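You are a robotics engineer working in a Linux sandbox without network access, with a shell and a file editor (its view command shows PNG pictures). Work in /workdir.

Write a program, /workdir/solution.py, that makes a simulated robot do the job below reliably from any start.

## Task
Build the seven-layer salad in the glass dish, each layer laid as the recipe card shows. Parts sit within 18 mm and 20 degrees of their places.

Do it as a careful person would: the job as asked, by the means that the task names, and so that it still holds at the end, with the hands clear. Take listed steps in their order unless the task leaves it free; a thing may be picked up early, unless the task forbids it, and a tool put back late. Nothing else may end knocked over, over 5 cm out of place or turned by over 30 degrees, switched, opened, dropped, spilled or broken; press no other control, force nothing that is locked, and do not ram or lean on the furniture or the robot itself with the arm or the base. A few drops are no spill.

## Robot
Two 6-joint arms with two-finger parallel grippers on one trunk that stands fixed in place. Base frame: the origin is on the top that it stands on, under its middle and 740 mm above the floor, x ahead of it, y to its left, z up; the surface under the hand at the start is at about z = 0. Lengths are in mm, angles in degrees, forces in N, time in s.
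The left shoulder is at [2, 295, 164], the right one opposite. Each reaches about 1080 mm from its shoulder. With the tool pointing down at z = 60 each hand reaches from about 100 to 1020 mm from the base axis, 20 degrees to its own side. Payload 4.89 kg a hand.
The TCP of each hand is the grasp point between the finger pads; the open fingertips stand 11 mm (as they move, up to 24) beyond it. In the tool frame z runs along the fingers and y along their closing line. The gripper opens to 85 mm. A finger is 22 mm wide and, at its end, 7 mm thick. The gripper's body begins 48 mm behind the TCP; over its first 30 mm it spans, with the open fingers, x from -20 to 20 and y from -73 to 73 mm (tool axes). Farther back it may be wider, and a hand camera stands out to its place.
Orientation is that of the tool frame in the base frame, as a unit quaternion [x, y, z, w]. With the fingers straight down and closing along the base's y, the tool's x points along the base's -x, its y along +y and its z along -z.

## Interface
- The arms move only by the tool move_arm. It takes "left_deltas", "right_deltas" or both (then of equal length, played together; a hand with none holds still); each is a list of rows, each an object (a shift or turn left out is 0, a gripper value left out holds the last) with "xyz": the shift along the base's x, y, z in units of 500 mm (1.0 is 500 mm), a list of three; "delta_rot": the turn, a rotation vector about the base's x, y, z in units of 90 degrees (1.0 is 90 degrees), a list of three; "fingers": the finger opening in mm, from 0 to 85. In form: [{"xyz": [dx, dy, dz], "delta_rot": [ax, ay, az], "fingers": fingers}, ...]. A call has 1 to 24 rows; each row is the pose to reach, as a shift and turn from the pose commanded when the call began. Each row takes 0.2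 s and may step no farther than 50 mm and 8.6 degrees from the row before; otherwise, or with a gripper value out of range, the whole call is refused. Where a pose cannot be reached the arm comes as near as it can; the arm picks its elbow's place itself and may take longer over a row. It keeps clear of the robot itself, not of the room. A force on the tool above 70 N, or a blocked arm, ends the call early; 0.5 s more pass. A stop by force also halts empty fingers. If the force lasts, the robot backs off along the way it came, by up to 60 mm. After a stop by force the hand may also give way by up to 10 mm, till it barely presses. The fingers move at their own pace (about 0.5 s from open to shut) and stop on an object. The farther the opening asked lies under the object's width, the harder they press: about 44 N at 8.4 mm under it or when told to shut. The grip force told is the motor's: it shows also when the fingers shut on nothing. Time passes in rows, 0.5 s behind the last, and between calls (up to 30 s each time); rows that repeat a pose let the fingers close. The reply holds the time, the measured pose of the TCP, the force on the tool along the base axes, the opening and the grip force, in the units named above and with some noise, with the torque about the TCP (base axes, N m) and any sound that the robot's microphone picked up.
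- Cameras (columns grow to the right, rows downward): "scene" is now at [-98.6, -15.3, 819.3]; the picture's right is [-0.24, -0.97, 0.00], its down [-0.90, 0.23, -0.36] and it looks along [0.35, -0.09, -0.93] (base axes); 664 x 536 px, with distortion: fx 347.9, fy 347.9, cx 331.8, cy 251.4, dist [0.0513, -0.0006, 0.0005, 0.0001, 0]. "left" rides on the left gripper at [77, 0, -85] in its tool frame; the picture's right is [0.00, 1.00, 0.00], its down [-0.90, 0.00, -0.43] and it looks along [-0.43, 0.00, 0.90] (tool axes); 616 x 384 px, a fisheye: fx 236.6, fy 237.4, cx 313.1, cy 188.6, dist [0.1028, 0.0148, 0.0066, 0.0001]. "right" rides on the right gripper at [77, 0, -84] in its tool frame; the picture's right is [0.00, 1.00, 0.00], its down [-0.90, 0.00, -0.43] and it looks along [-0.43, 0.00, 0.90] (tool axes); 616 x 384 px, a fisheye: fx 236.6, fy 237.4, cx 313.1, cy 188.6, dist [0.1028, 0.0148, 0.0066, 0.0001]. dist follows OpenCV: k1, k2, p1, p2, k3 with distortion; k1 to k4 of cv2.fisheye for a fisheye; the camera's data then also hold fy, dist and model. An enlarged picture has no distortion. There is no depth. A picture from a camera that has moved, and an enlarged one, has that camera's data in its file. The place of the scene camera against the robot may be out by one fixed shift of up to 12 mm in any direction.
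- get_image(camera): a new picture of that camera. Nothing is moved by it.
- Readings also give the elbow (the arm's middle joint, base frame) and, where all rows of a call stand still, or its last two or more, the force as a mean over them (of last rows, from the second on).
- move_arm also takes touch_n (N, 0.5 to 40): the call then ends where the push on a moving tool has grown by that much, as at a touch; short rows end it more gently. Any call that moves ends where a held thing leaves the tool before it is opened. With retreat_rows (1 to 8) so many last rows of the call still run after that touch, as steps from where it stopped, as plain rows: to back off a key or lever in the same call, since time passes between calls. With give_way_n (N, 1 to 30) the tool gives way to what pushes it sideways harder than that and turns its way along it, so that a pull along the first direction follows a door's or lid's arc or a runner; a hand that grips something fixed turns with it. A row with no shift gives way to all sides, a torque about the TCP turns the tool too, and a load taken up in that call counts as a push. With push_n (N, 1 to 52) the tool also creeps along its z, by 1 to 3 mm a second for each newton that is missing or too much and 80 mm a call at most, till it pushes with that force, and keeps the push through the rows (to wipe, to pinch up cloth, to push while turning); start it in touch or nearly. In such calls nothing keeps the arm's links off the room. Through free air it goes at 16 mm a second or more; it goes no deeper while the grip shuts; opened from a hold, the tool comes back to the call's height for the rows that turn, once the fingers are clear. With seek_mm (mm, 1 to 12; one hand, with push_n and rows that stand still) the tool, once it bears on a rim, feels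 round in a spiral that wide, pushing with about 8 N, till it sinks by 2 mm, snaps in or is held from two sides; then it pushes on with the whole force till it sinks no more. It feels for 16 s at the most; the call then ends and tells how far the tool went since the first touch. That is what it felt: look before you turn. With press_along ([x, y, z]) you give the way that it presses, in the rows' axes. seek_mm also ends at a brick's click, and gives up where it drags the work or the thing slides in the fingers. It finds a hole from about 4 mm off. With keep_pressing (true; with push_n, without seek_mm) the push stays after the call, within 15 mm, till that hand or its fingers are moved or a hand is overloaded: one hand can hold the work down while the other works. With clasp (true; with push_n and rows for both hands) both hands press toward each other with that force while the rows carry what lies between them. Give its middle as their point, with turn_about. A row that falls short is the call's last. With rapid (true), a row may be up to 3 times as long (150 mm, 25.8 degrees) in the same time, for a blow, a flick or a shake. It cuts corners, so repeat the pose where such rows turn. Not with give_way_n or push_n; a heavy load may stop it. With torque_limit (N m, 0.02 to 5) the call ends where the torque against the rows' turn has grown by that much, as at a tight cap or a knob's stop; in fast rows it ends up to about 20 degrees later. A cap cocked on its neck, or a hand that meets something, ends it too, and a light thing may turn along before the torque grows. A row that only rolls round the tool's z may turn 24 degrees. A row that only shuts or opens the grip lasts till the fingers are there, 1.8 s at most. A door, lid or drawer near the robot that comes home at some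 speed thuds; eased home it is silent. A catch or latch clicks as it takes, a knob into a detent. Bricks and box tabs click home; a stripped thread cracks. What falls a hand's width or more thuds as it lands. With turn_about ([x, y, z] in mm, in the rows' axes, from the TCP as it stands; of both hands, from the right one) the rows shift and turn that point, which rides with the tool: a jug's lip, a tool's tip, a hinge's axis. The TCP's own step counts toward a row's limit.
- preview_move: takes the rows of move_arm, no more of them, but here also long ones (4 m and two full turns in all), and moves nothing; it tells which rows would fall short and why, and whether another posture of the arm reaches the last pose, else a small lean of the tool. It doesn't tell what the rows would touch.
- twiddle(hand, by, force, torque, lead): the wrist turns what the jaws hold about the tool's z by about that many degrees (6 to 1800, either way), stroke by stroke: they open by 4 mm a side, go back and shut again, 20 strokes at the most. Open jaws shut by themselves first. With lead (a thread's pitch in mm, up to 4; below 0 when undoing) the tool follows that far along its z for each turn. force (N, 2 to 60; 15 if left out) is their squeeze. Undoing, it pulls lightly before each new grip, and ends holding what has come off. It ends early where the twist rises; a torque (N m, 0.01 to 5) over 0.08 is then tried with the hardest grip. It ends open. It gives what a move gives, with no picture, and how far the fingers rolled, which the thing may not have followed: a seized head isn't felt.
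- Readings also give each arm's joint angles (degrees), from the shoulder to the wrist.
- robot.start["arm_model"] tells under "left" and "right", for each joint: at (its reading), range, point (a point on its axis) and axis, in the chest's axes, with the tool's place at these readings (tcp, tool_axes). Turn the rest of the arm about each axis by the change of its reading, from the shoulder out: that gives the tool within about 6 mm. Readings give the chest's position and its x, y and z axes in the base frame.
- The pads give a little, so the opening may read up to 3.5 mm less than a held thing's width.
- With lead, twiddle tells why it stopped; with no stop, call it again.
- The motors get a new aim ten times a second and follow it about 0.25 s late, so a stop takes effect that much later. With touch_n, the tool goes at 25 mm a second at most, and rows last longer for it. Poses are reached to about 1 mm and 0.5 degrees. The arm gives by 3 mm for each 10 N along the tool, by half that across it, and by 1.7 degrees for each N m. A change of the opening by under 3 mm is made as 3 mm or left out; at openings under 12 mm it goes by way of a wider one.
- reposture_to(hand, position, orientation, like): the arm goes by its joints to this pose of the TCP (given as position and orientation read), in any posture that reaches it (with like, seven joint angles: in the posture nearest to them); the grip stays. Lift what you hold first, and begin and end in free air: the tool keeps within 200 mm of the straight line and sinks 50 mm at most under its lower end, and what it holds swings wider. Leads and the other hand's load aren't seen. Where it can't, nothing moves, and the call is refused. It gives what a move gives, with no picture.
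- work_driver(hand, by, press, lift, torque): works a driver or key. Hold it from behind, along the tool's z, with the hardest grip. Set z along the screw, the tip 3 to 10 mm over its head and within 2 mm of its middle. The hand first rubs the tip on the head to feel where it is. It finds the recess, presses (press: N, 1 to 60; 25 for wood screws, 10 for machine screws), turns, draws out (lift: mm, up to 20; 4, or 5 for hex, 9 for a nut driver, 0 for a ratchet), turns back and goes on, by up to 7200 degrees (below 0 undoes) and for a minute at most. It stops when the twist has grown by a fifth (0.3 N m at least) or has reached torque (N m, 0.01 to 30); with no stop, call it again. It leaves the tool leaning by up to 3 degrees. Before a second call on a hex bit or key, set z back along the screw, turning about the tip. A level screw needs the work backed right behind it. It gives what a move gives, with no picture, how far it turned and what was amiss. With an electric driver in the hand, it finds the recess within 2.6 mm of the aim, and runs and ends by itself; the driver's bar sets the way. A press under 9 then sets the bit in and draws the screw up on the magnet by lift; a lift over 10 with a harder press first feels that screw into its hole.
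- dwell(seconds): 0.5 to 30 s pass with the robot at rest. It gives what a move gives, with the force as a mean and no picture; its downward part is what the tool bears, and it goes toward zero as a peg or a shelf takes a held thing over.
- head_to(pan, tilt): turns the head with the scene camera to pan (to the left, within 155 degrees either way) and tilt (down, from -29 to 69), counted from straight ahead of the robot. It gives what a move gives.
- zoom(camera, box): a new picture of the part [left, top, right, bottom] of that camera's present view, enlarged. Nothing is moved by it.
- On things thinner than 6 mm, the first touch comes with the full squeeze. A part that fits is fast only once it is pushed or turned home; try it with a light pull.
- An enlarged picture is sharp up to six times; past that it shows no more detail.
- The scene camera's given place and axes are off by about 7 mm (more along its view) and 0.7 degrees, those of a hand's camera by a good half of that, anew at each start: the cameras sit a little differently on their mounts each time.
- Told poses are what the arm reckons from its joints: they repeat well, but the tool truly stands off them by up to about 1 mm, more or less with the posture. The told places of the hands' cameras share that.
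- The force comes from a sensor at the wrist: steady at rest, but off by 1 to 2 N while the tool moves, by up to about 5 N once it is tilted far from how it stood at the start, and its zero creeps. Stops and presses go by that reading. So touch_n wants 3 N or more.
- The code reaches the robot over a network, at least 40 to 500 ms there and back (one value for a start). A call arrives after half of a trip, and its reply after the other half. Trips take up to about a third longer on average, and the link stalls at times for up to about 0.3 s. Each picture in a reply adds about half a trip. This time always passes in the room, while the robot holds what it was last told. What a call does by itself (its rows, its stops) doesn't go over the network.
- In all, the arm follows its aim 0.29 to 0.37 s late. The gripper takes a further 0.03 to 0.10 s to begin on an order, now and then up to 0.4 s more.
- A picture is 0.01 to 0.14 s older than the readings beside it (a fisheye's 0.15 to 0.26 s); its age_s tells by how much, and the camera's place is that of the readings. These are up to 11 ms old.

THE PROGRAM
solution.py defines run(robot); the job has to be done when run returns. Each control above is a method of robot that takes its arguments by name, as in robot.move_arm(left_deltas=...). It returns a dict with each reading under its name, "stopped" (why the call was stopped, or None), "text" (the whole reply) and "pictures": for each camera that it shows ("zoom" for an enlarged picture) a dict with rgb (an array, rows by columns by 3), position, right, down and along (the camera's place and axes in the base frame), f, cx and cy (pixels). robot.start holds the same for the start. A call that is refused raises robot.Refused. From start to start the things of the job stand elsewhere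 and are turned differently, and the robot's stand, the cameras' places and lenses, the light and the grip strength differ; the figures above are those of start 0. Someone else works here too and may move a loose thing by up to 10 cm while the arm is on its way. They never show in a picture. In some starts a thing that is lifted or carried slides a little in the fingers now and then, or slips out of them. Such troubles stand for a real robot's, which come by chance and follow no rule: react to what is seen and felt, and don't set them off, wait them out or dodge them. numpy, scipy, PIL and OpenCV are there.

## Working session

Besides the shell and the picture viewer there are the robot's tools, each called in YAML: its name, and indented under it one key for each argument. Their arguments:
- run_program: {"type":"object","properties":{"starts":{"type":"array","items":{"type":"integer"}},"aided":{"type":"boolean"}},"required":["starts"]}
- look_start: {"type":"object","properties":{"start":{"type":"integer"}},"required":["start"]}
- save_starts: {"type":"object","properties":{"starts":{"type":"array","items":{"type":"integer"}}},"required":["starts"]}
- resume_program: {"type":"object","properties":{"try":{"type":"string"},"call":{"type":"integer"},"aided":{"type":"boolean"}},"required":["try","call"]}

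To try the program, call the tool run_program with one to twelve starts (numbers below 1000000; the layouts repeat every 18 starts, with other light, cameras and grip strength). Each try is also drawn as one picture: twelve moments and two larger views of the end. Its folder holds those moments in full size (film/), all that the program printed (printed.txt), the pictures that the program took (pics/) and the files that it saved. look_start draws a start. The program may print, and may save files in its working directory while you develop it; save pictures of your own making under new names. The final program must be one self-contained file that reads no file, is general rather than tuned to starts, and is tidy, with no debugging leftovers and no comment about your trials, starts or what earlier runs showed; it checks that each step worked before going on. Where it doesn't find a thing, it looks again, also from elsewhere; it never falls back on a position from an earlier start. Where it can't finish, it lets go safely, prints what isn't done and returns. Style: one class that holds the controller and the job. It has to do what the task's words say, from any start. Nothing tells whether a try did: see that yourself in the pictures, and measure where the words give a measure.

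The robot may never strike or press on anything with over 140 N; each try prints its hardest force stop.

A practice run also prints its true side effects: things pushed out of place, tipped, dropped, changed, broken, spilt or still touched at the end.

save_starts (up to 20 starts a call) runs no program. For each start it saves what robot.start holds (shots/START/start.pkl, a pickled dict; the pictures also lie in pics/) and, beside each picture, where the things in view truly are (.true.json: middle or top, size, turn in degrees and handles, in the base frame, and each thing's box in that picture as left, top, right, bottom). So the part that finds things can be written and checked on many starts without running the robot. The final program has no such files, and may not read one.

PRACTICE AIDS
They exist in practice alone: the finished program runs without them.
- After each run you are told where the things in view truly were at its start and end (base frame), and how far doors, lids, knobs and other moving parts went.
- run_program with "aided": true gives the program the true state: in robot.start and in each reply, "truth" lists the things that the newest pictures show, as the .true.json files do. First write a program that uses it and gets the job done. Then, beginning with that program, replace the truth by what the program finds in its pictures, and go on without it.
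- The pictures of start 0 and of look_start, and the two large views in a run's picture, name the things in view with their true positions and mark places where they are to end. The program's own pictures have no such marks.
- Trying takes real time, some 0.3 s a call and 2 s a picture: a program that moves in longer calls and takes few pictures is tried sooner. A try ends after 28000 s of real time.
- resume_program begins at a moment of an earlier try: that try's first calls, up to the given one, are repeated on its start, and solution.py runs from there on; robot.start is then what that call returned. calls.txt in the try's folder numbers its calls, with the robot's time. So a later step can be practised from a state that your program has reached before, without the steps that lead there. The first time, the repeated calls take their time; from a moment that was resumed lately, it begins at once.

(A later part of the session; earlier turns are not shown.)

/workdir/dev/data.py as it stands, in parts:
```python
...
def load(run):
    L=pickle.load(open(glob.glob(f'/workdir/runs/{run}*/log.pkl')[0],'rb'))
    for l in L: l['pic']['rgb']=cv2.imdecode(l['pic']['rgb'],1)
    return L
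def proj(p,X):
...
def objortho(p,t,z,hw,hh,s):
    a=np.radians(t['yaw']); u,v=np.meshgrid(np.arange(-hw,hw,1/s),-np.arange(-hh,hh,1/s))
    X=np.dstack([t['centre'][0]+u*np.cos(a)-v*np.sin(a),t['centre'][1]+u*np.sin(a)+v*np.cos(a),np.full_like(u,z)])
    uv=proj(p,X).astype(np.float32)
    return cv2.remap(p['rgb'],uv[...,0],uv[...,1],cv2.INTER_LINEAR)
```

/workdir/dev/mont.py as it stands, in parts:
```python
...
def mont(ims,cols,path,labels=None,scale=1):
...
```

View /workdir/tmp/a.png

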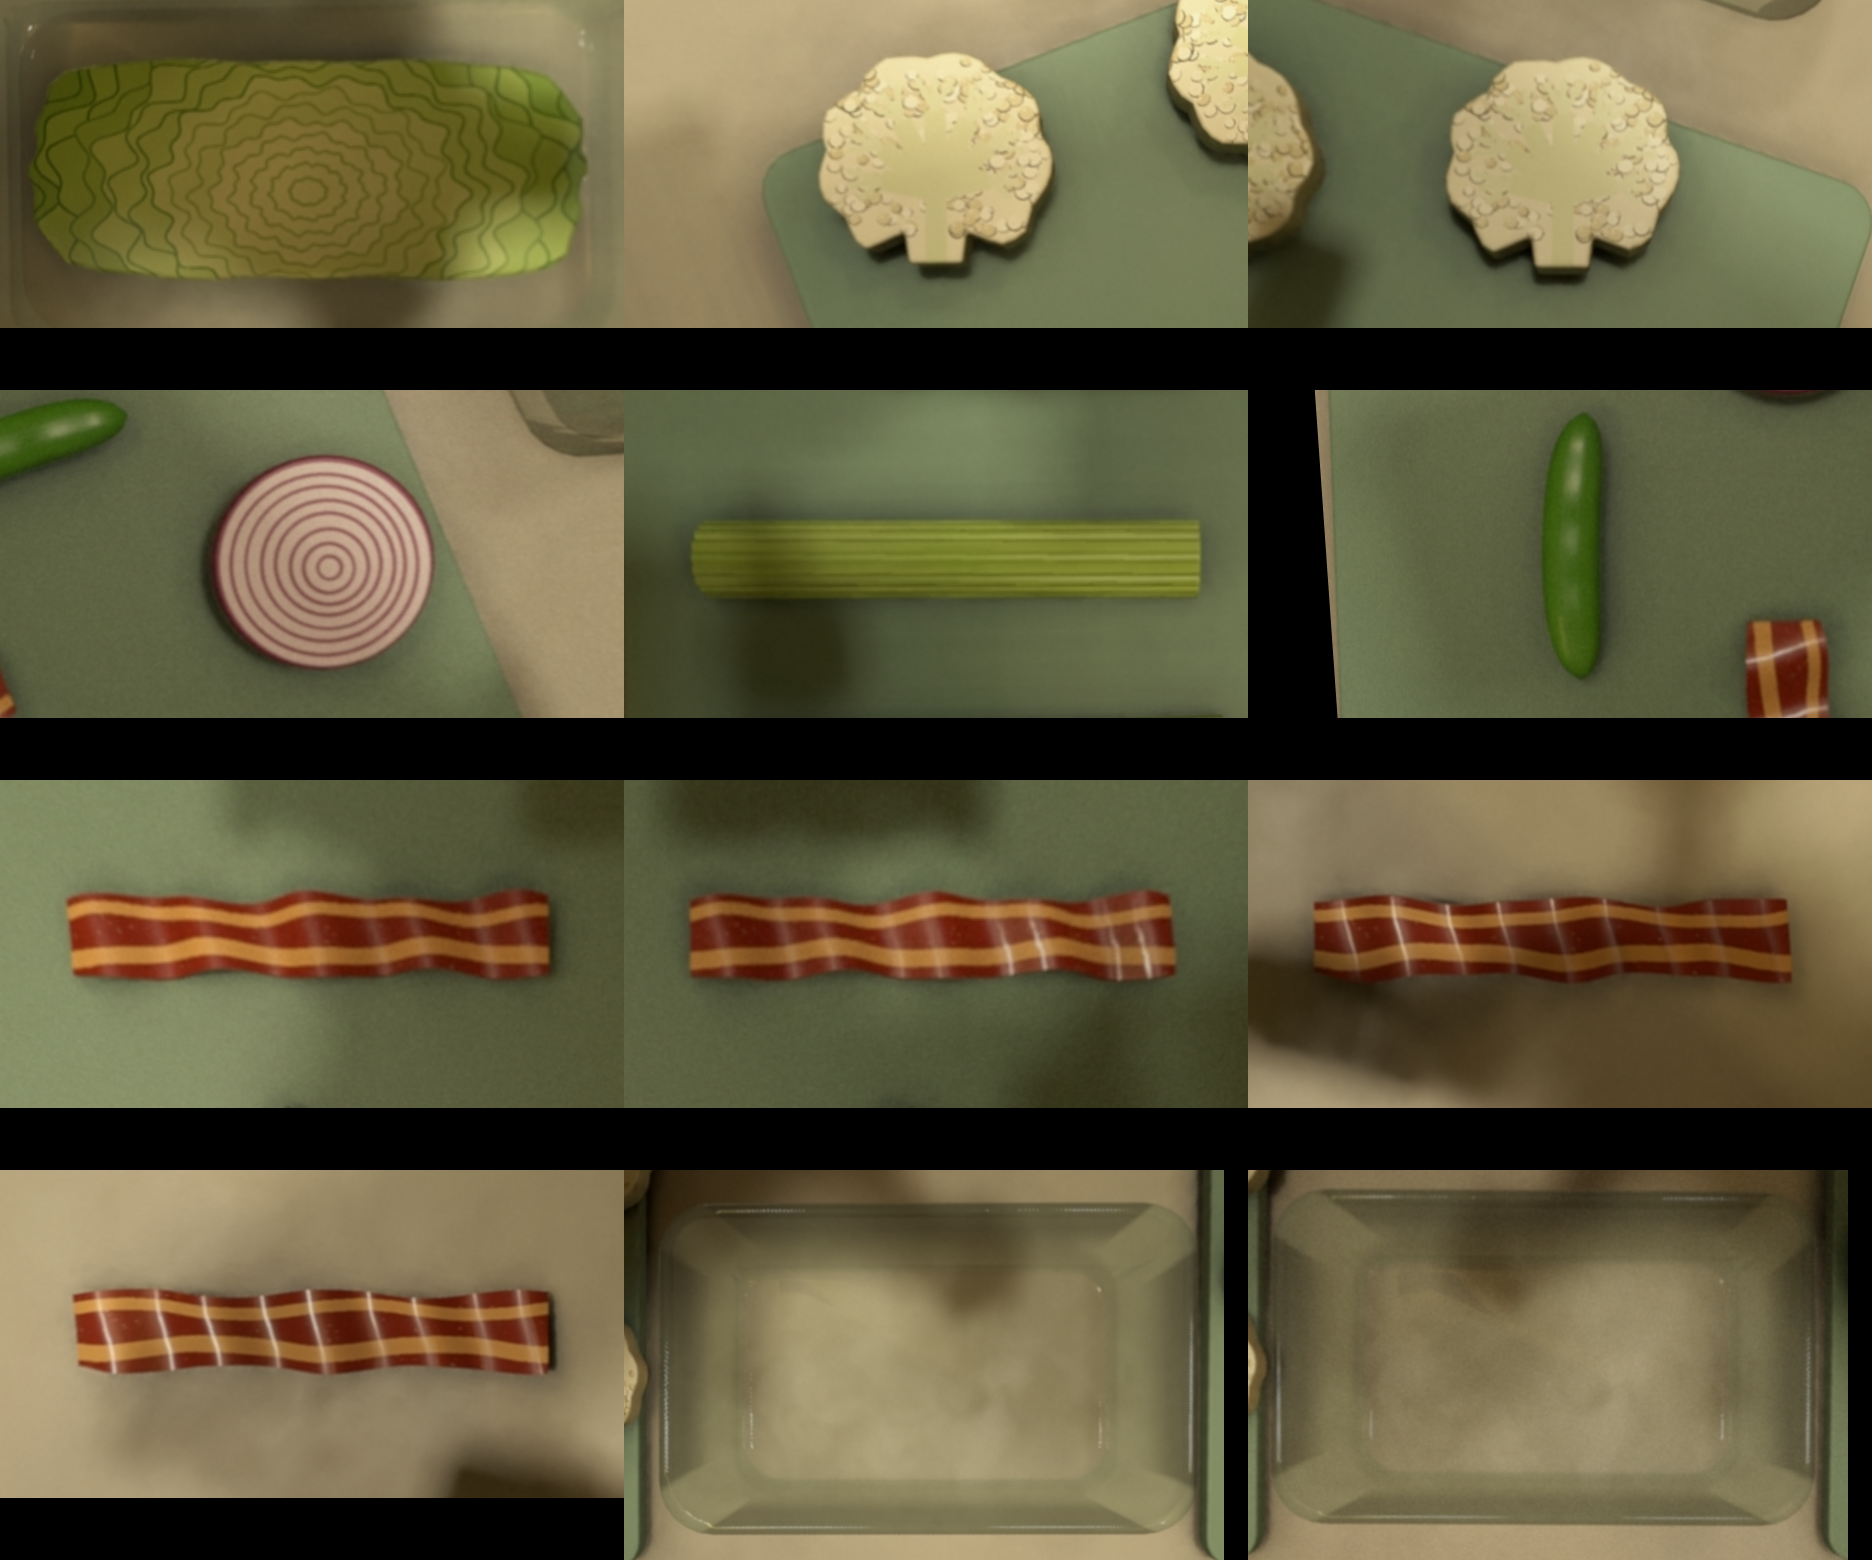

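save_starts:
  starts: [118,219,320,421,522,623,724,825,926,1027,1128,1229,1330,1431,1532,1633,1734,1835,1936,2037]

```text
shots/118: start.pkl, pics/000_scene.true.json, pics/000_right.true.json, pics/000_left.true.json
shots/219: start.pkl, pics/000_scene.true.json, pics/000_right.true.json, pics/000_left.true.json
shots/320: start.pkl, pics/000_scene.true.json, pics/000_right.true.json, pics/000_left.true.json
shots/421: start.pkl, pics/000_scene.true.json, pics/000_right.true.json, pics/000_left.true.json
shots/522: start.pkl, pics/000_scene.true.json, pics/000_right.true.json, pics/000_left.true.json
shots/623: start.pkl, pics/000_scene.true.json, pics/000_right.true.json, pics/000_left.true.json
shots/724: start.pkl, pics/000_scene.true.json, pics/000_right.true.json, pics/000_left.true.json
shots/825: start.pkl, pics/000_scene.true.json, pics/000_right.true.json, pics/000_left.true.json
shots/926: start.pkl, pics/000_scene.true.json, pics/000_right.true.json, pics/000_left.true.json
shots/1027: start.pkl, pics/000_scene.true.json, pics/000_right.true.json, pics/000_left.true.json
shots/1128: start.pkl, pics/000_scene.true.json, pics/000_right.true.json, pics/000_left.true.json
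shots/1229: start.pkl, pics/000_scene.true.json, pics/000_right.true.json, pics/000_left.true.json
shots/1330: start.pkl, pics/000_scene.true.json, pics/000_right.true.json, pics/000_left.true.json
shots/1431: start.pkl, pics/000_scene.true.json, pics/000_right.true.json, pics/000_left.true.json
shots/1532: start.pkl, pics/000_scene.true.json, pics/000_right.true.json, pics/000_left.true.json
shots/1633: start.pkl, pics/000_scene.true.json, pics/000_right.true.json, pics/000_left.true.json
shots/1734: start.pkl, pics/000_scene.true.json, pics/000_right.true.json, pics/000_left.true.json
shots/1835: start.pkl, pics/000_scene.true.json, pics/000_right.true.json, pics/000_left.true.json
shots/1936: start.pkl, pics/000_scene.true.json, pics/000_right.true.json, pics/000_left.true.json
shots/2037: start.pkl, pics/000_scene.true.json, pics/000_right.true.json, pics/000_left.true.json
```

```bash
cd /workdir; python3 -c "
import sys; sys.path.insert(0,'dev'); from mont import *; from data import *
import json
S=[118, 219, 320, 421, 522, 623, 724, 825, 926, 1027, 1128, 1229, 1330, 1431, 1532, 1633, 1734, 1835, 1936, 2037]
ims=[]
for s in S:
    d=pickle.load(open(f'shots/{s}/start.pkl','rb')); P=d['pictures']
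    T=json.load(open(f'shots/{s}/pics/000_scene.true.json'))['things']
    print(s,s%18,[(t['centre'],t['yaw']) for t in T if t['name']=='glass dish'],P['scene']['rgb'].shape,P['left']['rgb'].shape,P['left']['f'],P['left']['model'],d['left_position'])
    a=P['scene']['rgb'][100:320,130:530]; b=cv2.resize(np.hstack([P['left']['rgb'][:200,100:500],P['right']['rgb'][:200,200:600]]),(400,100),interpolation=cv2.INTER_AREA)
    ims.append(np.vstack([a,b]))
mont(ims,5,'tmp/a.png',S)
"
```

```text
118 10 [([293.0, 21.0, 40.0], -92.0)] (536, 664, 3) (384, 616, 3) 236.6 fisheye [598.4, 184.0, 306.6]
219 3 [([289.0, 5.0, 40.0], -90.0)] (536, 664, 3) (384, 616, 3) 236.6 fisheye [551.6, 238.7, 300.2]
320 14 [([237.0, -38.0, 40.0], -86.0)] (536, 664, 3) (384, 616, 3) 236.6 fisheye [464.6, 100.3, 356.7]
421 7 [([259.0, -26.0, 40.0], -10.0)] (536, 664, 3) (384, 616, 3) 236.6 fisheye [547.3, 125.9, 264.4]
522 0 [([295.0, -99.0, 40.0], 160.0)] (536, 664, 3) (384, 616, 3) 236.6 fisheye [474.0, -27.1, 280.0]
623 11 [([251.0, -81.0, 40.0], -26.0)] (536, 664, 3) (384, 616, 3) 236.6 fisheye [386.9, -33.5, 365.9]
724 4 [([174.0, -84.0, 40.0], 1.0)] (536, 664, 3) (384, 616, 3) 236.6 fisheye [388.1, -16.5, 368.8]
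825 15 [([260.0, -48.0, 40.0], 0.0)] (536, 664, 3) (384, 616, 3) 236.6 fisheye [572.0, 159.1, 300.8]
926 8 [([261.0, 15.0, 40.0], -160.0)] (536, 664, 3) (384, 616, 3) 236.6 fisheye [535.0, 168.3, 310.6]
1027 1 [([230.0, 125.0, 40.0], -29.0)] (536, 664, 3) (384, 616, 3) 236.6 fisheye [333.1, 749.5, 282.8]
1128 12 [([251.0, -85.0, 40.0], 8.0)] (536, 664, 3) (384, 616, 3) 236.6 fisheye [474.3, 21.9, 288.2]
1229 5 [([292.0, -61.0, 40.0], 15.0)] (536, 664, 3) (384, 616, 3) 236.6 fisheye [474.9, -16.7, 294.3]
1330 16 [([236.0, -106.0, 40.0], -88.0)] (536, 664, 3) (384, 616, 3) 236.6 fisheye [560.5, 24.9, 305.3]
1431 9 [([200.0, 17.0, 40.0], -3.0)] (536, 664, 3) (384, 616, 3) 236.6 fisheye [524.6, 199.5, 362.3]
1532 2 [([342.0, 22.0, 40.0], -177.0)] (536, 664, 3) (384, 616, 3) 236.6 fisheye [591.6, 225.3, 339.6]
1633 13 [([346.0, -66.0, 40.0], -88.0)] (536, 664, 3) (384, 616, 3) 236.6 fisheye [555.7, 77.1, 307.1]
1734 6 [([234.0, -50.0, 40.0], -97.0)] (536, 664, 3) (384, 616, 3) 236.6 fisheye [539.8, 153.4, 324.0]
1835 17 [([281.0, 115.0, 40.0], -90.0)] (536, 664, 3) (384, 616, 3) 236.6 fisheye [456.4, 401.7, 314.0]
1936 10 [([293.0, 21.0, 40.0], -92.0)] (536, 664, 3) (384, 616, 3) 236.6 fisheye [637.3, 277.1, 327.7]
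2037 3 [([289.0, 5.0, 40.0], -90.0)] (536, 664, 3) (384, 616, 3) 236.6 fisheye [538.7, 157.0, 361.3]
```

View /workdir/tmp/a.png

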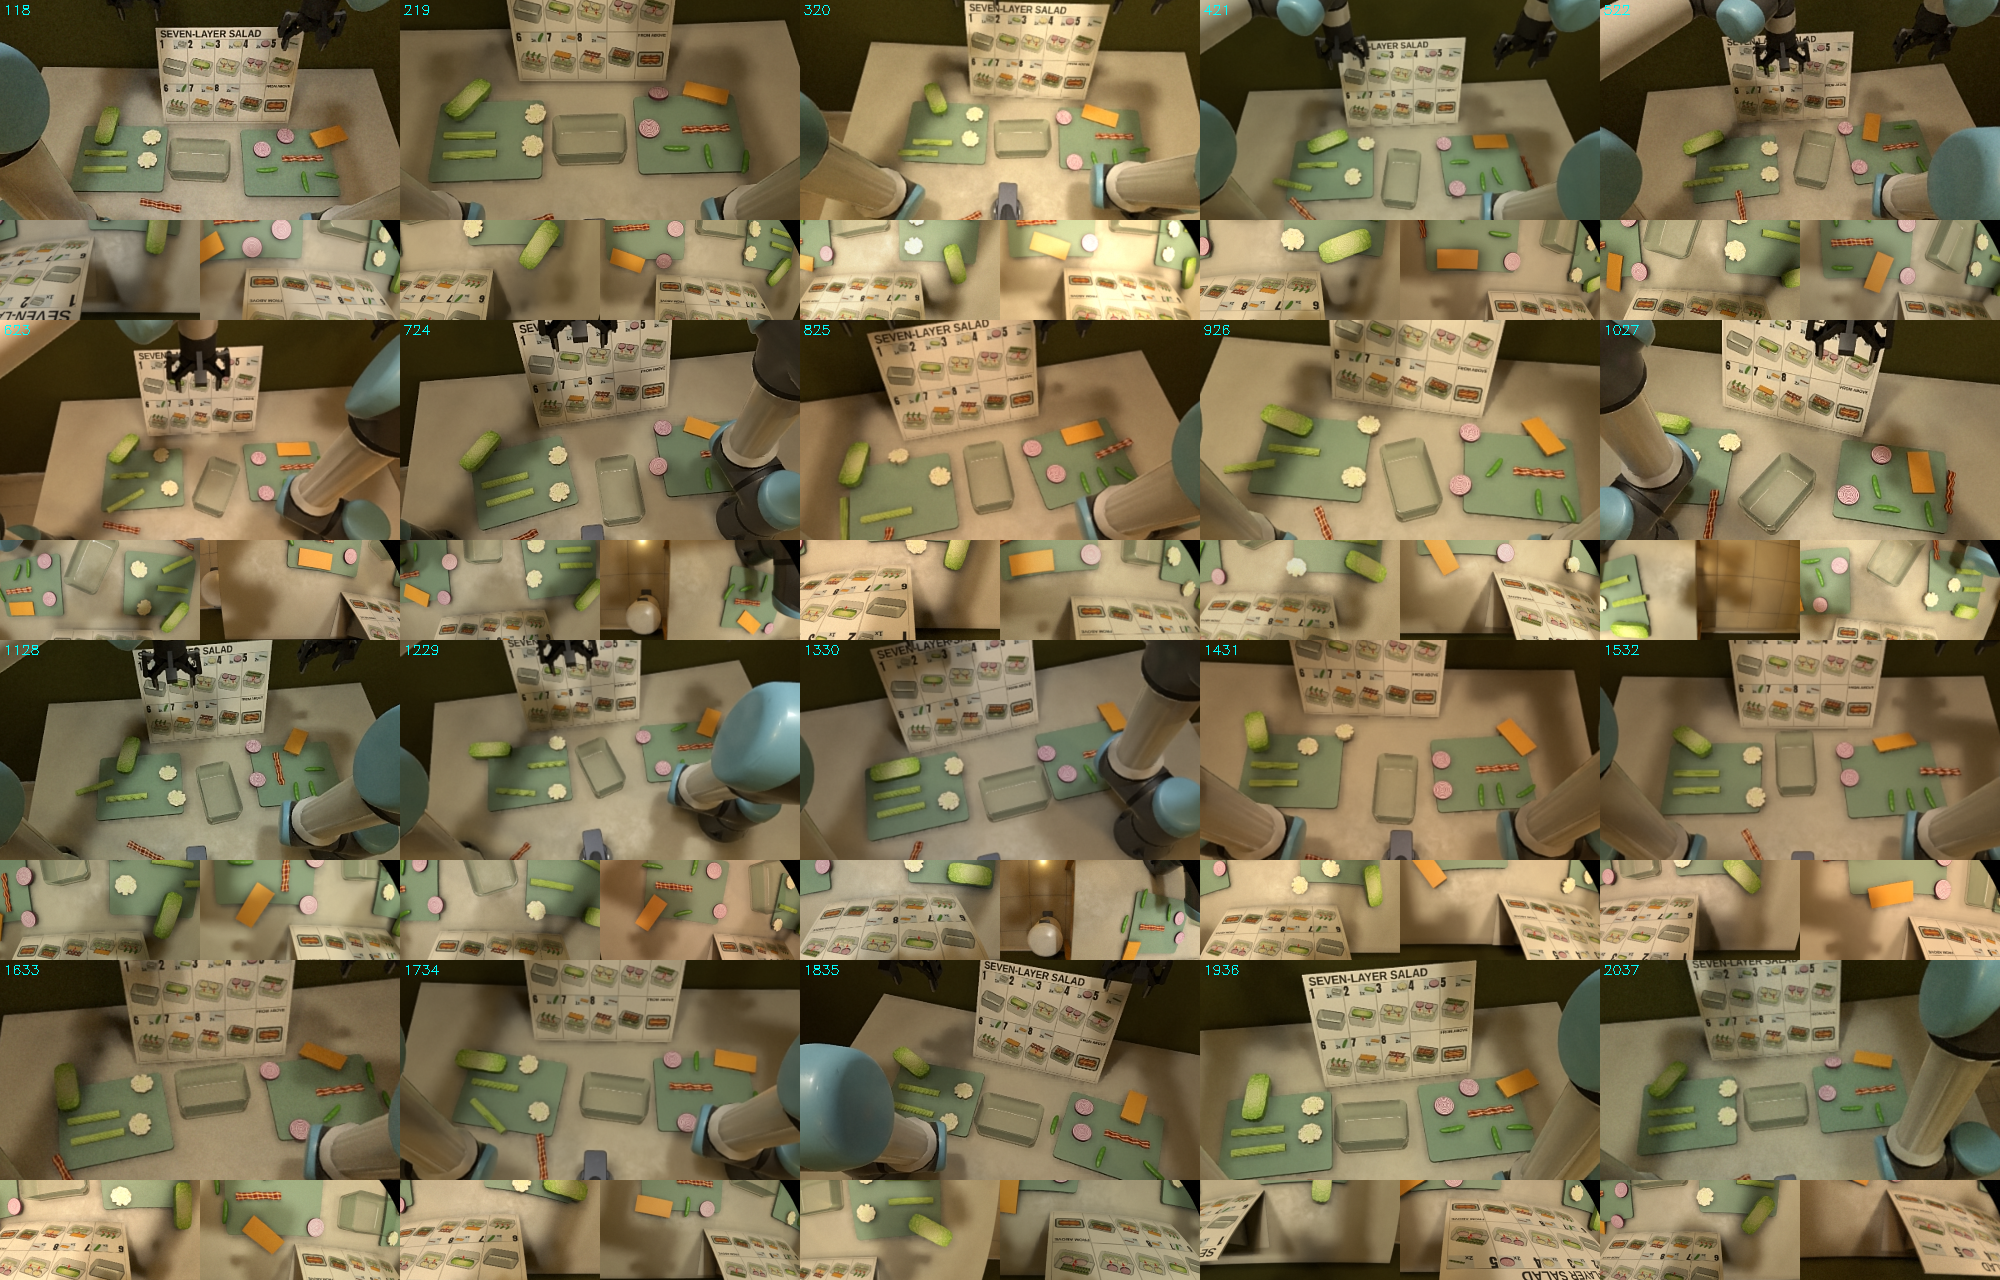

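```bash
cd /workdir; cat > dev/stats.py <<'E'
import sys; sys.path.insert(0,'/workdir/dev'); from mont import *; from data import *
import json,os
def samples(p,T):
    out={}
    im=cv2.GaussianBlur(p['rgb'].astype(np.float32),(0,0),0.7)
    def add(name,t,u,v,z):
        a=np.radians(t['yaw']); X=np.c_[t['centre'][0]+u*np.cos(a)-v*np.sin(a),t['centre'][1]+u*np.sin(a)+v*np.cos(a),np.full_like(u,z)]
        uv=proj(p,X); ok=(uv>2).all(1)&(uv[:,0]<im.shape[1]-3)&(uv[:,1]<im.shape[0]-3)
        out.setdefault(name,[]).append(im[uv[ok,1].astype(int),uv[ok,0].astype(int)])
    for t in T:
        n=t['name'].split()[0]; L,W,H=t['size']; r=np.random.rand(2,150)-.5
        if n=='recipe': continue
        if n=='glass':
            add('glass',t,r[0]*120,r[1]*50,30); continue
        if n=='prep': add('board',t,r[0]*250,r[1]*200,12); continue
        add(n,t,r[0]*max(L*.8-8,4),r[1]*max(W*.8-10,4),t['centre'][2]+H/3)
    r=np.random.rand(2,150)-.5
    add('table',dict(centre=[130,-50,0],yaw=0),r[0]*40,r[1]*300,0)
    return {k:np.vstack(v) for k,v in out.items()}
COL=dict(table=(200,200,200),board=(0,160,160),glass=(90,90,255),iceberg=(0,255,0),celery=(200,255,0),pea=(0,130,0),cauliflower=(255,255,255),onion=(255,0,255),cheddar=(255,150,0),bacon=(255,0,0))
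def plot(S,ref):
    o=np.zeros((640,640,3),np.uint8)
    for g in np.arange(-2.5,2.01,.25):
        cv2.line(o,(int(240+g*300),0),(int(240+g*300),640),(45,45,45)); cv2.line(o,(0,int(140-g*300)),(640,int(140-g*300)),(45,45,45))
    pts=[]
    for k,v in S.items():
        l=np.log(v+6); u=np.c_[l[:,0]-l[:,1],l[:,2]-l[:,1]]-ref
        pts+=[(a,b,k) for a,b in u]
    np.random.shuffle(pts)
    for a,b,k in pts: cv2.circle(o,(int(240+a*300),int(140-b*300)),0,COL[k],-1)
    return o
if __name__=='__main__':
    L=load('007'); ims=[]
    for cam in ('scene','left','right'):
        S={}
        for l in L:
            if l['cam']==cam and l['tag'].split()[0] in('survey','look','calib','pre'):
                for k,v in samples(l['pic'],l['truth']).items(): S.setdefault(k,[]).append(v)
        S={k:np.vstack(v) for k,v in S.items()}
        l=np.log(S['table']+6); ref=np.median(np.c_[l[:,0]-l[:,1],l[:,2]-l[:,1]],0); print(cam,ref)
        ims.append(plot(S,ref))
    mont(ims,3,'tmp/a.png')
    for s in sorted(map(int,os.listdir('shots')))[10:30]:
        d=pickle.load(open(f'shots/{s}/start.pkl','rb')); T=json.load(open(f'shots/{s}/pics/000_scene.true.json'))['things']
        S=samples(d['pictures']['scene'],[t for t in T if 'box' in t])
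        c={k:np.median(np.log((v[:,[0,2]]+6)/(v[:,[1]]+6)),0) for k,v in S.items()}
        print(f'{s:5d}',c['table'].round(2),' '.join(f"{k[:3]} {(c[k]-c['table'])[0]:+.2f},{(c[k]-c['table'])[1]:+.2f}" for k in COL if k in c and k!='table'))
E
python3 dev/stats.py
```

```text
scene [ 0.11608958 -0.2434578 ]
left [ 0.10877013 -0.28150344]
right [ 0.12193036 -0.28227472]
   10 [ 0.11 -0.26] boa -0.19,-0.08 gla -0.03,-0.05 ice -0.06,-0.42 cel -0.16,-0.63 pea -0.40,-0.67 cau -0.03,-0.09 oni +0.16,+0.17 che +0.38,-1.18 bac +0.28,-0.18
   11 [ 0.12 -0.28] boa -0.19,-0.10 gla -0.04,-0.03 ice -0.10,-0.41 cel -0.18,-0.27 cau -0.02,-0.08 oni +0.14,+0.19 che +0.29,-0.85 bac +0.27,-0.15
   12 [ 0.11 -0.19] boa -0.20,-0.07 gla -0.04,-0.03 ice -0.10,-0.26 cel -0.17,-0.26 pea -0.28,-0.07 cau -0.03,-0.06 oni +0.13,+0.18 che +0.28,-0.83 bac +0.05,-0.07
   13 [ 0.12 -0.26] boa -0.18,-0.10 gla -0.02,-0.03 ice -0.10,-0.42 cel -0.14,-0.63 pea -0.40,-0.68 cau -0.02,-0.09 oni +0.15,+0.20 che +0.31,-0.94 bac +0.24,-0.13
   14 [ 0.11 -0.2 ] boa -0.19,-0.06 gla -0.02,-0.03 ice -0.10,-0.41 cel -0.19,-0.31 pea -0.27,+0.11 cau -0.03,-0.07 oni +0.14,+0.19 che +0.31,-0.81 bac +0.20,-0.12
   15 [ 0.15 -0.28] boa -0.18,-0.09 gla -0.03,-0.04 ice -0.09,-0.53 cel -0.14,-0.44 pea -0.36,-0.59 cau -0.03,-0.08 oni +0.15,+0.18 che +0.32,-0.99 bac +0.27,-0.19
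   16 [ 0.09 -0.2 ] boa -0.16,-0.12 gla -0.05,-0.04 ice +0.04,-0.16 cel -0.19,-0.13 pea -0.40,-0.48 cau -0.12,-0.08 oni -0.16,-0.00 che +0.31,-0.91 bac -0.11,-0.03
   17 [ 0.08 -0.24] boa -0.18,-0.08 gla -0.03,-0.05 ice -0.09,-0.50 cel -0.17,-0.37 pea -0.20,-0.06 cau -0.04,-0.07 oni +0.14,+0.18 che +0.30,-0.89 bac +0.12,-0.15
  118 [ 0.08 -0.16] boa -0.19,-0.09 gla -0.03,-0.04 ice -0.05,-0.47 cel -0.20,-0.17 pea -0.29,-0.35 cau -0.03,-0.08 oni +0.17,+0.14 che +0.39,-1.07 bac +0.17,-0.12
  219 [ 0.12 -0.27] boa -0.19,-0.06 gla -0.03,-0.04 ice -0.11,-0.39 cel -0.17,-0.61 pea -0.26,-0.36 cau -0.01,-0.09 oni +0.18,+0.16 che +0.34,-0.98 bac +0.42,-0.26
  320 [ 0.12 -0.26] boa -0.15,-0.08 gla -0.03,-0.03 ice -0.09,-0.46 cel -0.16,-0.48 pea -0.36,-0.56 cau -0.10,-0.05 oni +0.11,+0.17 che +0.18,-0.66 bac +0.29,-0.19
  421 [ 0.05 -0.21] boa -0.20,-0.09 gla -0.03,-0.04 ice -0.13,-0.39 cel -0.19,-0.23 pea -0.35,-0.44 cau -0.02,-0.08 oni +0.15,+0.18 che +0.36,-0.96 bac +0.29,-0.18
  522 [ 0.13 -0.25] boa -0.17,-0.11 gla -0.04,-0.03 ice -0.09,-0.40 cel -0.17,-0.39 pea -0.23,-0.25 cau -0.02,-0.07 oni +0.14,+0.18 che +0.34,-0.97 bac +0.39,-0.25
  623 [ 0.16 -0.25] boa -0.17,-0.14 gla -0.02,-0.05 ice -0.09,-0.40 cel -0.17,-0.18 cau -0.00,-0.13 oni +0.10,+0.17 che +0.28,-0.80 bac +0.00,-0.07
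  724 [ 0.1  -0.25] boa -0.17,-0.07 gla -0.03,-0.01 ice -0.07,-0.36 cel -0.16,-0.32 pea -0.44,-0.81 cau -0.02,-0.05 oni +0.17,+0.20 che +0.29,-0.78 bac +0.17,-0.04
  825 [ 0.18 -0.28] boa -0.18,-0.09 gla -0.03,-0.04 ice -0.10,-0.42 cel -0.16,-0.50 pea -0.40,-0.63 cau -0.02,-0.09 oni +0.15,+0.17 che +0.29,-0.87 bac +0.16,-0.24
  926 [ 0.12 -0.26] boa -0.18,-0.09 gla -0.03,-0.04 ice -0.07,-0.48 cel -0.13,-0.49 pea -0.27,-0.26 cau -0.04,-0.08 oni +0.14,+0.16 che +0.29,-0.95 bac +0.18,-0.14
 1027 [ 0.1  -0.22] boa -0.16,-0.12 gla -0.04,-0.03 ice -0.04,-0.24 pea -0.40,-0.74 cau -0.10,-0.04 oni +0.17,+0.11 che +0.37,-1.00 bac +0.40,-0.31
 1128 [ 0.02 -0.19] boa -0.17,-0.11 gla -0.04,-0.03 ice -0.06,-0.39 cel -0.17,-0.08 pea -0.26,-0.20 cau -0.03,-0.07 oni +0.08,+0.09 che +0.36,-0.97 bac +0.22,-0.16
 1229 [ 0.07 -0.19] boa -0.19,-0.07 gla -0.04,-0.04 ice -0.12,-0.50 cel -0.16,-0.53 pea -0.37,-0.62 cau -0.03,-0.09 oni +0.15,+0.18 che +0.39,-1.08 bac +0.27,-0.20
```

View /workdir/tmp/a.png

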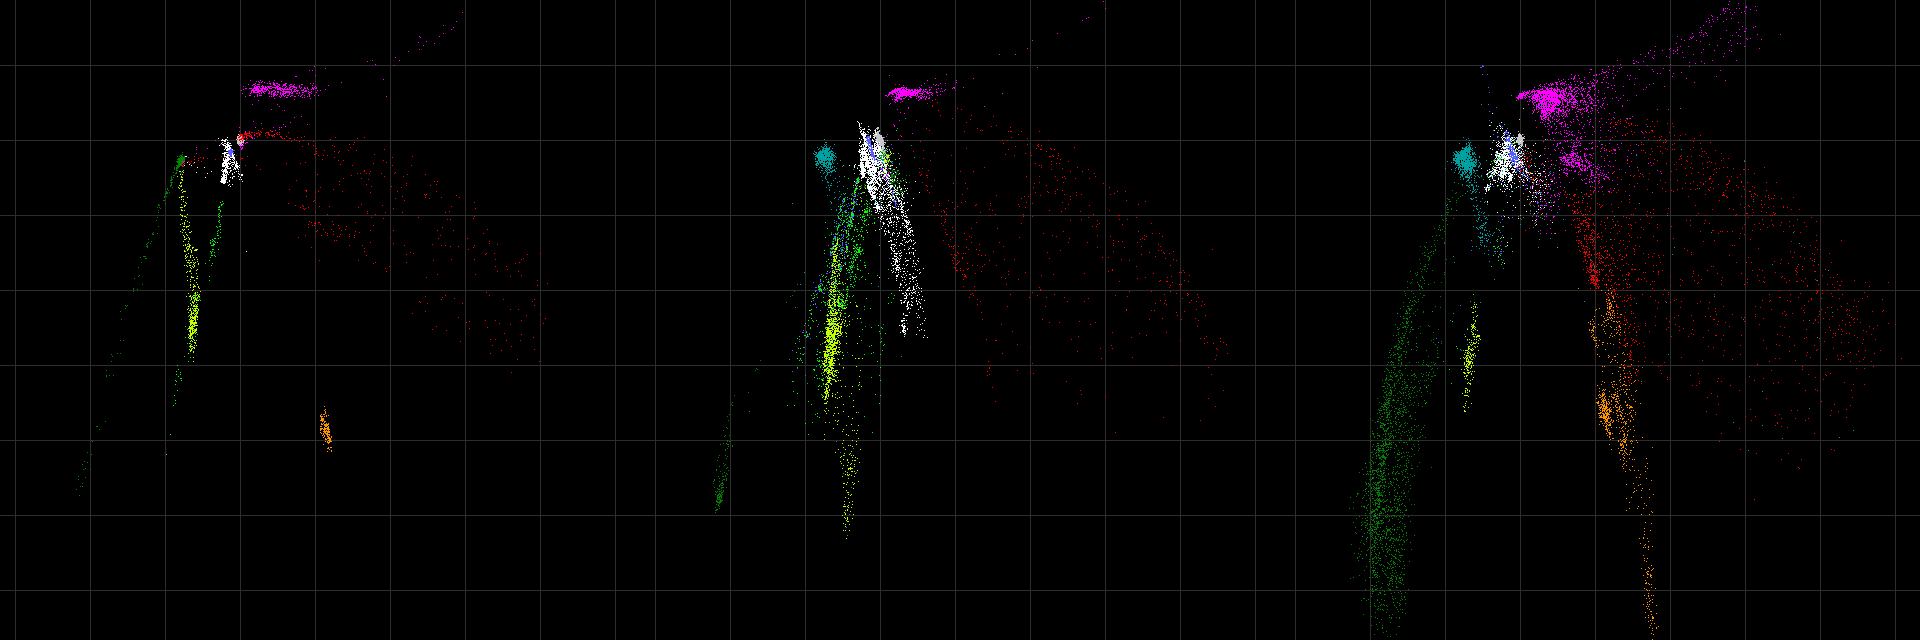

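```bash
cd /workdir; python3 -c "
import sys; sys.path.insert(0,'dev'); from mont import *; from data import *
L=load('007')
l=L[26]; p=l['pic']; t=[t for t in l['truth'] if t['centre'][:2]==[289,153]][0]
im=objortho(p,t,24,40,40,8); g=im[...,0]
m=(g>165).astype(np.uint8); m=cv2.morphologyEx(m,cv2.MORPH_CLOSE,np.ones((9,9)))
cs,_=cv2.findContours(m,0,1); c=max(cs,key=cv2.contourArea); a=cv2.approxPolyDP(c,3.5,True)[:,0]
P=np.c_[a[:,0]/8-40,40-a[:,1]/8]; mid=(P.max(0)+P.min(0))/2; print(mid,P.max(0)-P.min(0)); print((P-mid).round(1).tolist())
o=im.copy(); cv2.polylines(o,[a],True,(255,0,0),1)
l=L[18]; p=l['pic']; t=[t for t in l['truth'] if 'ice' in t['name']][0]
im=objortho(p,t,26,80,40,4).astype(float); m=(np.log((im[...,1]+6)/(im[...,2]+6))>0.72).astype(np.uint8)
cs,_=cv2.findContours(m,0,1); c=max(cs,key=cv2.contourArea); a=cv2.approxPolyDP(c,3,True)[:,0]
P=np.c_[a[:,0]/4-80,40-a[:,1]/4]; mid=(P.max(0)+P.min(0))/2; print(mid,P.max(0)-P.min(0)); print((P-mid).round(1).tolist())
p=L[4]['pic']; o2=p['rgb'].copy()
for x0,x1 in ((-96.5,38),):
  a=np.radians(-2); R=np.array([[np.cos(a),-np.sin(a),0],[np.sin(a),np.cos(a),0],[0,0,1]])
  X=np.array([[x0,210,0],[x0,-210,0],[x1,-210,265],[x1,210,265]])@R.T+[593,-11,0]
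  cv2.polylines(o2,[(proj(p,X)*16).astype(np.int32)],True,(255,0,0),1,cv2.LINE_AA,4)
mont([o,cv2.resize(o2[10:230,200:460],None,fx=3,fy=3)],2,'tmp/a.png')
"
```

```text
[0.75 1.  ] [58.75 53.5 ]
[[8.2, 26.2], [4.4, 26.8], [-1.8, 25.4], [-12.5, 25.2], [-17.5, 20.8], [-17.4, 18.1], [-18.1, 18.0], [-18.4, 16.8], [-21.0, 16.4], [-24.4, 13.9], [-24.6, 12.8], [-27.4, 11.6], [-28.4, 6.0], [-27.4, 0.8], [-28.1, 0.2], [-29.4, -4.1], [-29.2, -7.5], [-28.1, -10.2], [-25.9, -11.6], [-25.0, -13.1], [-22.0, -14.8], [-21.6, -18.2], [-20.4, -20.8], [-18.4, -22.4], [-17.4, -22.5], [-8.4, -18.9], [-7.1, -20.2], [-6.5, -26.4], [5.2, -26.8], [6.0, -26.2], [6.6, -21.6], [6.0, -19.8], [6.8, -18.6], [14.1, -20.4], [14.4, -21.4], [16.8, -22.1], [19.8, -21.1], [22.0, -19.4], [21.8, -18.0], [23.0, -17.0], [24.1, -12.2], [25.6, -11.4], [28.0, -7.8], [29.4, -4.1], [29.0, 1.8], [26.4, 5.8], [26.4, 11.8], [25.4, 14.5], [21.8, 18.0], [17.0, 20.2], [12.1, 24.4]]
[-1.625 -1.125] [142.75  56.75]
[[-71.4, -0.1], [-69.6, -5.6], [-69.6, -13.4], [-64.1, -21.1], [-59.6, -24.4], [-51.4, -26.4], [-42.6, -26.9], [-45.6, -25.6], [-47.9, -21.9], [-51.6, -19.4], [-43.9, -17.1], [-45.9, -21.4], [-44.9, -24.4], [-45.4, -21.6], [-42.1, -17.4], [-40.4, -20.6], [-33.4, -22.6], [-32.6, -27.9], [-31.6, -27.9], [-32.4, -25.1], [-26.9, -25.9], [-26.6, -26.6], [-30.1, -27.4], [-22.4, -27.9], [-25.1, -25.1], [-32.4, -24.6], [-35.6, -16.9], [-31.1, -12.4], [-32.1, -17.1], [-27.1, -22.6], [-21.4, -23.1], [-18.9, -27.6], [-20.4, -22.6], [-27.1, -22.1], [-31.1, -17.1], [-30.9, -15.1], [-29.1, -13.6], [-28.4, -15.1], [-26.6, -14.4], [-26.4, -15.9], [-25.6, -14.6], [-25.4, -19.6], [-15.9, -23.4], [-16.9, -24.4], [-15.1, -24.6], [-13.1, -27.1], [-5.6, -26.9], [1.4, -28.1], [2.9, -27.1], [6.9, -27.9], [8.6, -26.9], [14.6, -26.9], [17.9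, -27.9], [34.6, -28.4], [38.6, -22.4], [38.6, -17.9], [44.9, -14.6], [46.6, -9.9], [47.1, -13.6], [44.4, -18.4], [47.6, -14.1], [49.4, -9.4], [52.9, -10.1], [54.4, -8.9], [54.9, -10.9], [48.1, -15.9], [48.9, -18.1], [48.6, -16.4], [49.9, -14.9], [54.1, -12.9], [55.4, -14.6], [58.1, -13.4], [60.1, -15.6], [59.1, -18.6], [60.9, -19.9], [62.1, -23.1], [59.6, -25.4], [62.4, -24.6], [63.1, -23.6], [60.1, -18.1], [60.9, -15.6], [59.9, -13.1], [61.6, -12.4], [61.9, -15.6], [64.9, -16.1], [64.6, -17.6], [65.9, -18.6], [67.1, -14.6], [66.1, -13.1], [68.9, -14.4], [69.6, -11.9], [69.4, -4.9], [71.4, -0.6], [71.4, 2.1], [69.9, 4.1], [69.9, 12.9], [63.6, 21.4], [59.1, 24.1], [25.9, 27.9], [13.6, 26.9], [-6.4, 27.9], [-8.9, 26.9], [-33.9, 28.4], [-51.6, 26.9], [-62.4, 24.4], [-65.9, 21.1], [-69.4, 11.4], [-69.1, 4.1]]
```

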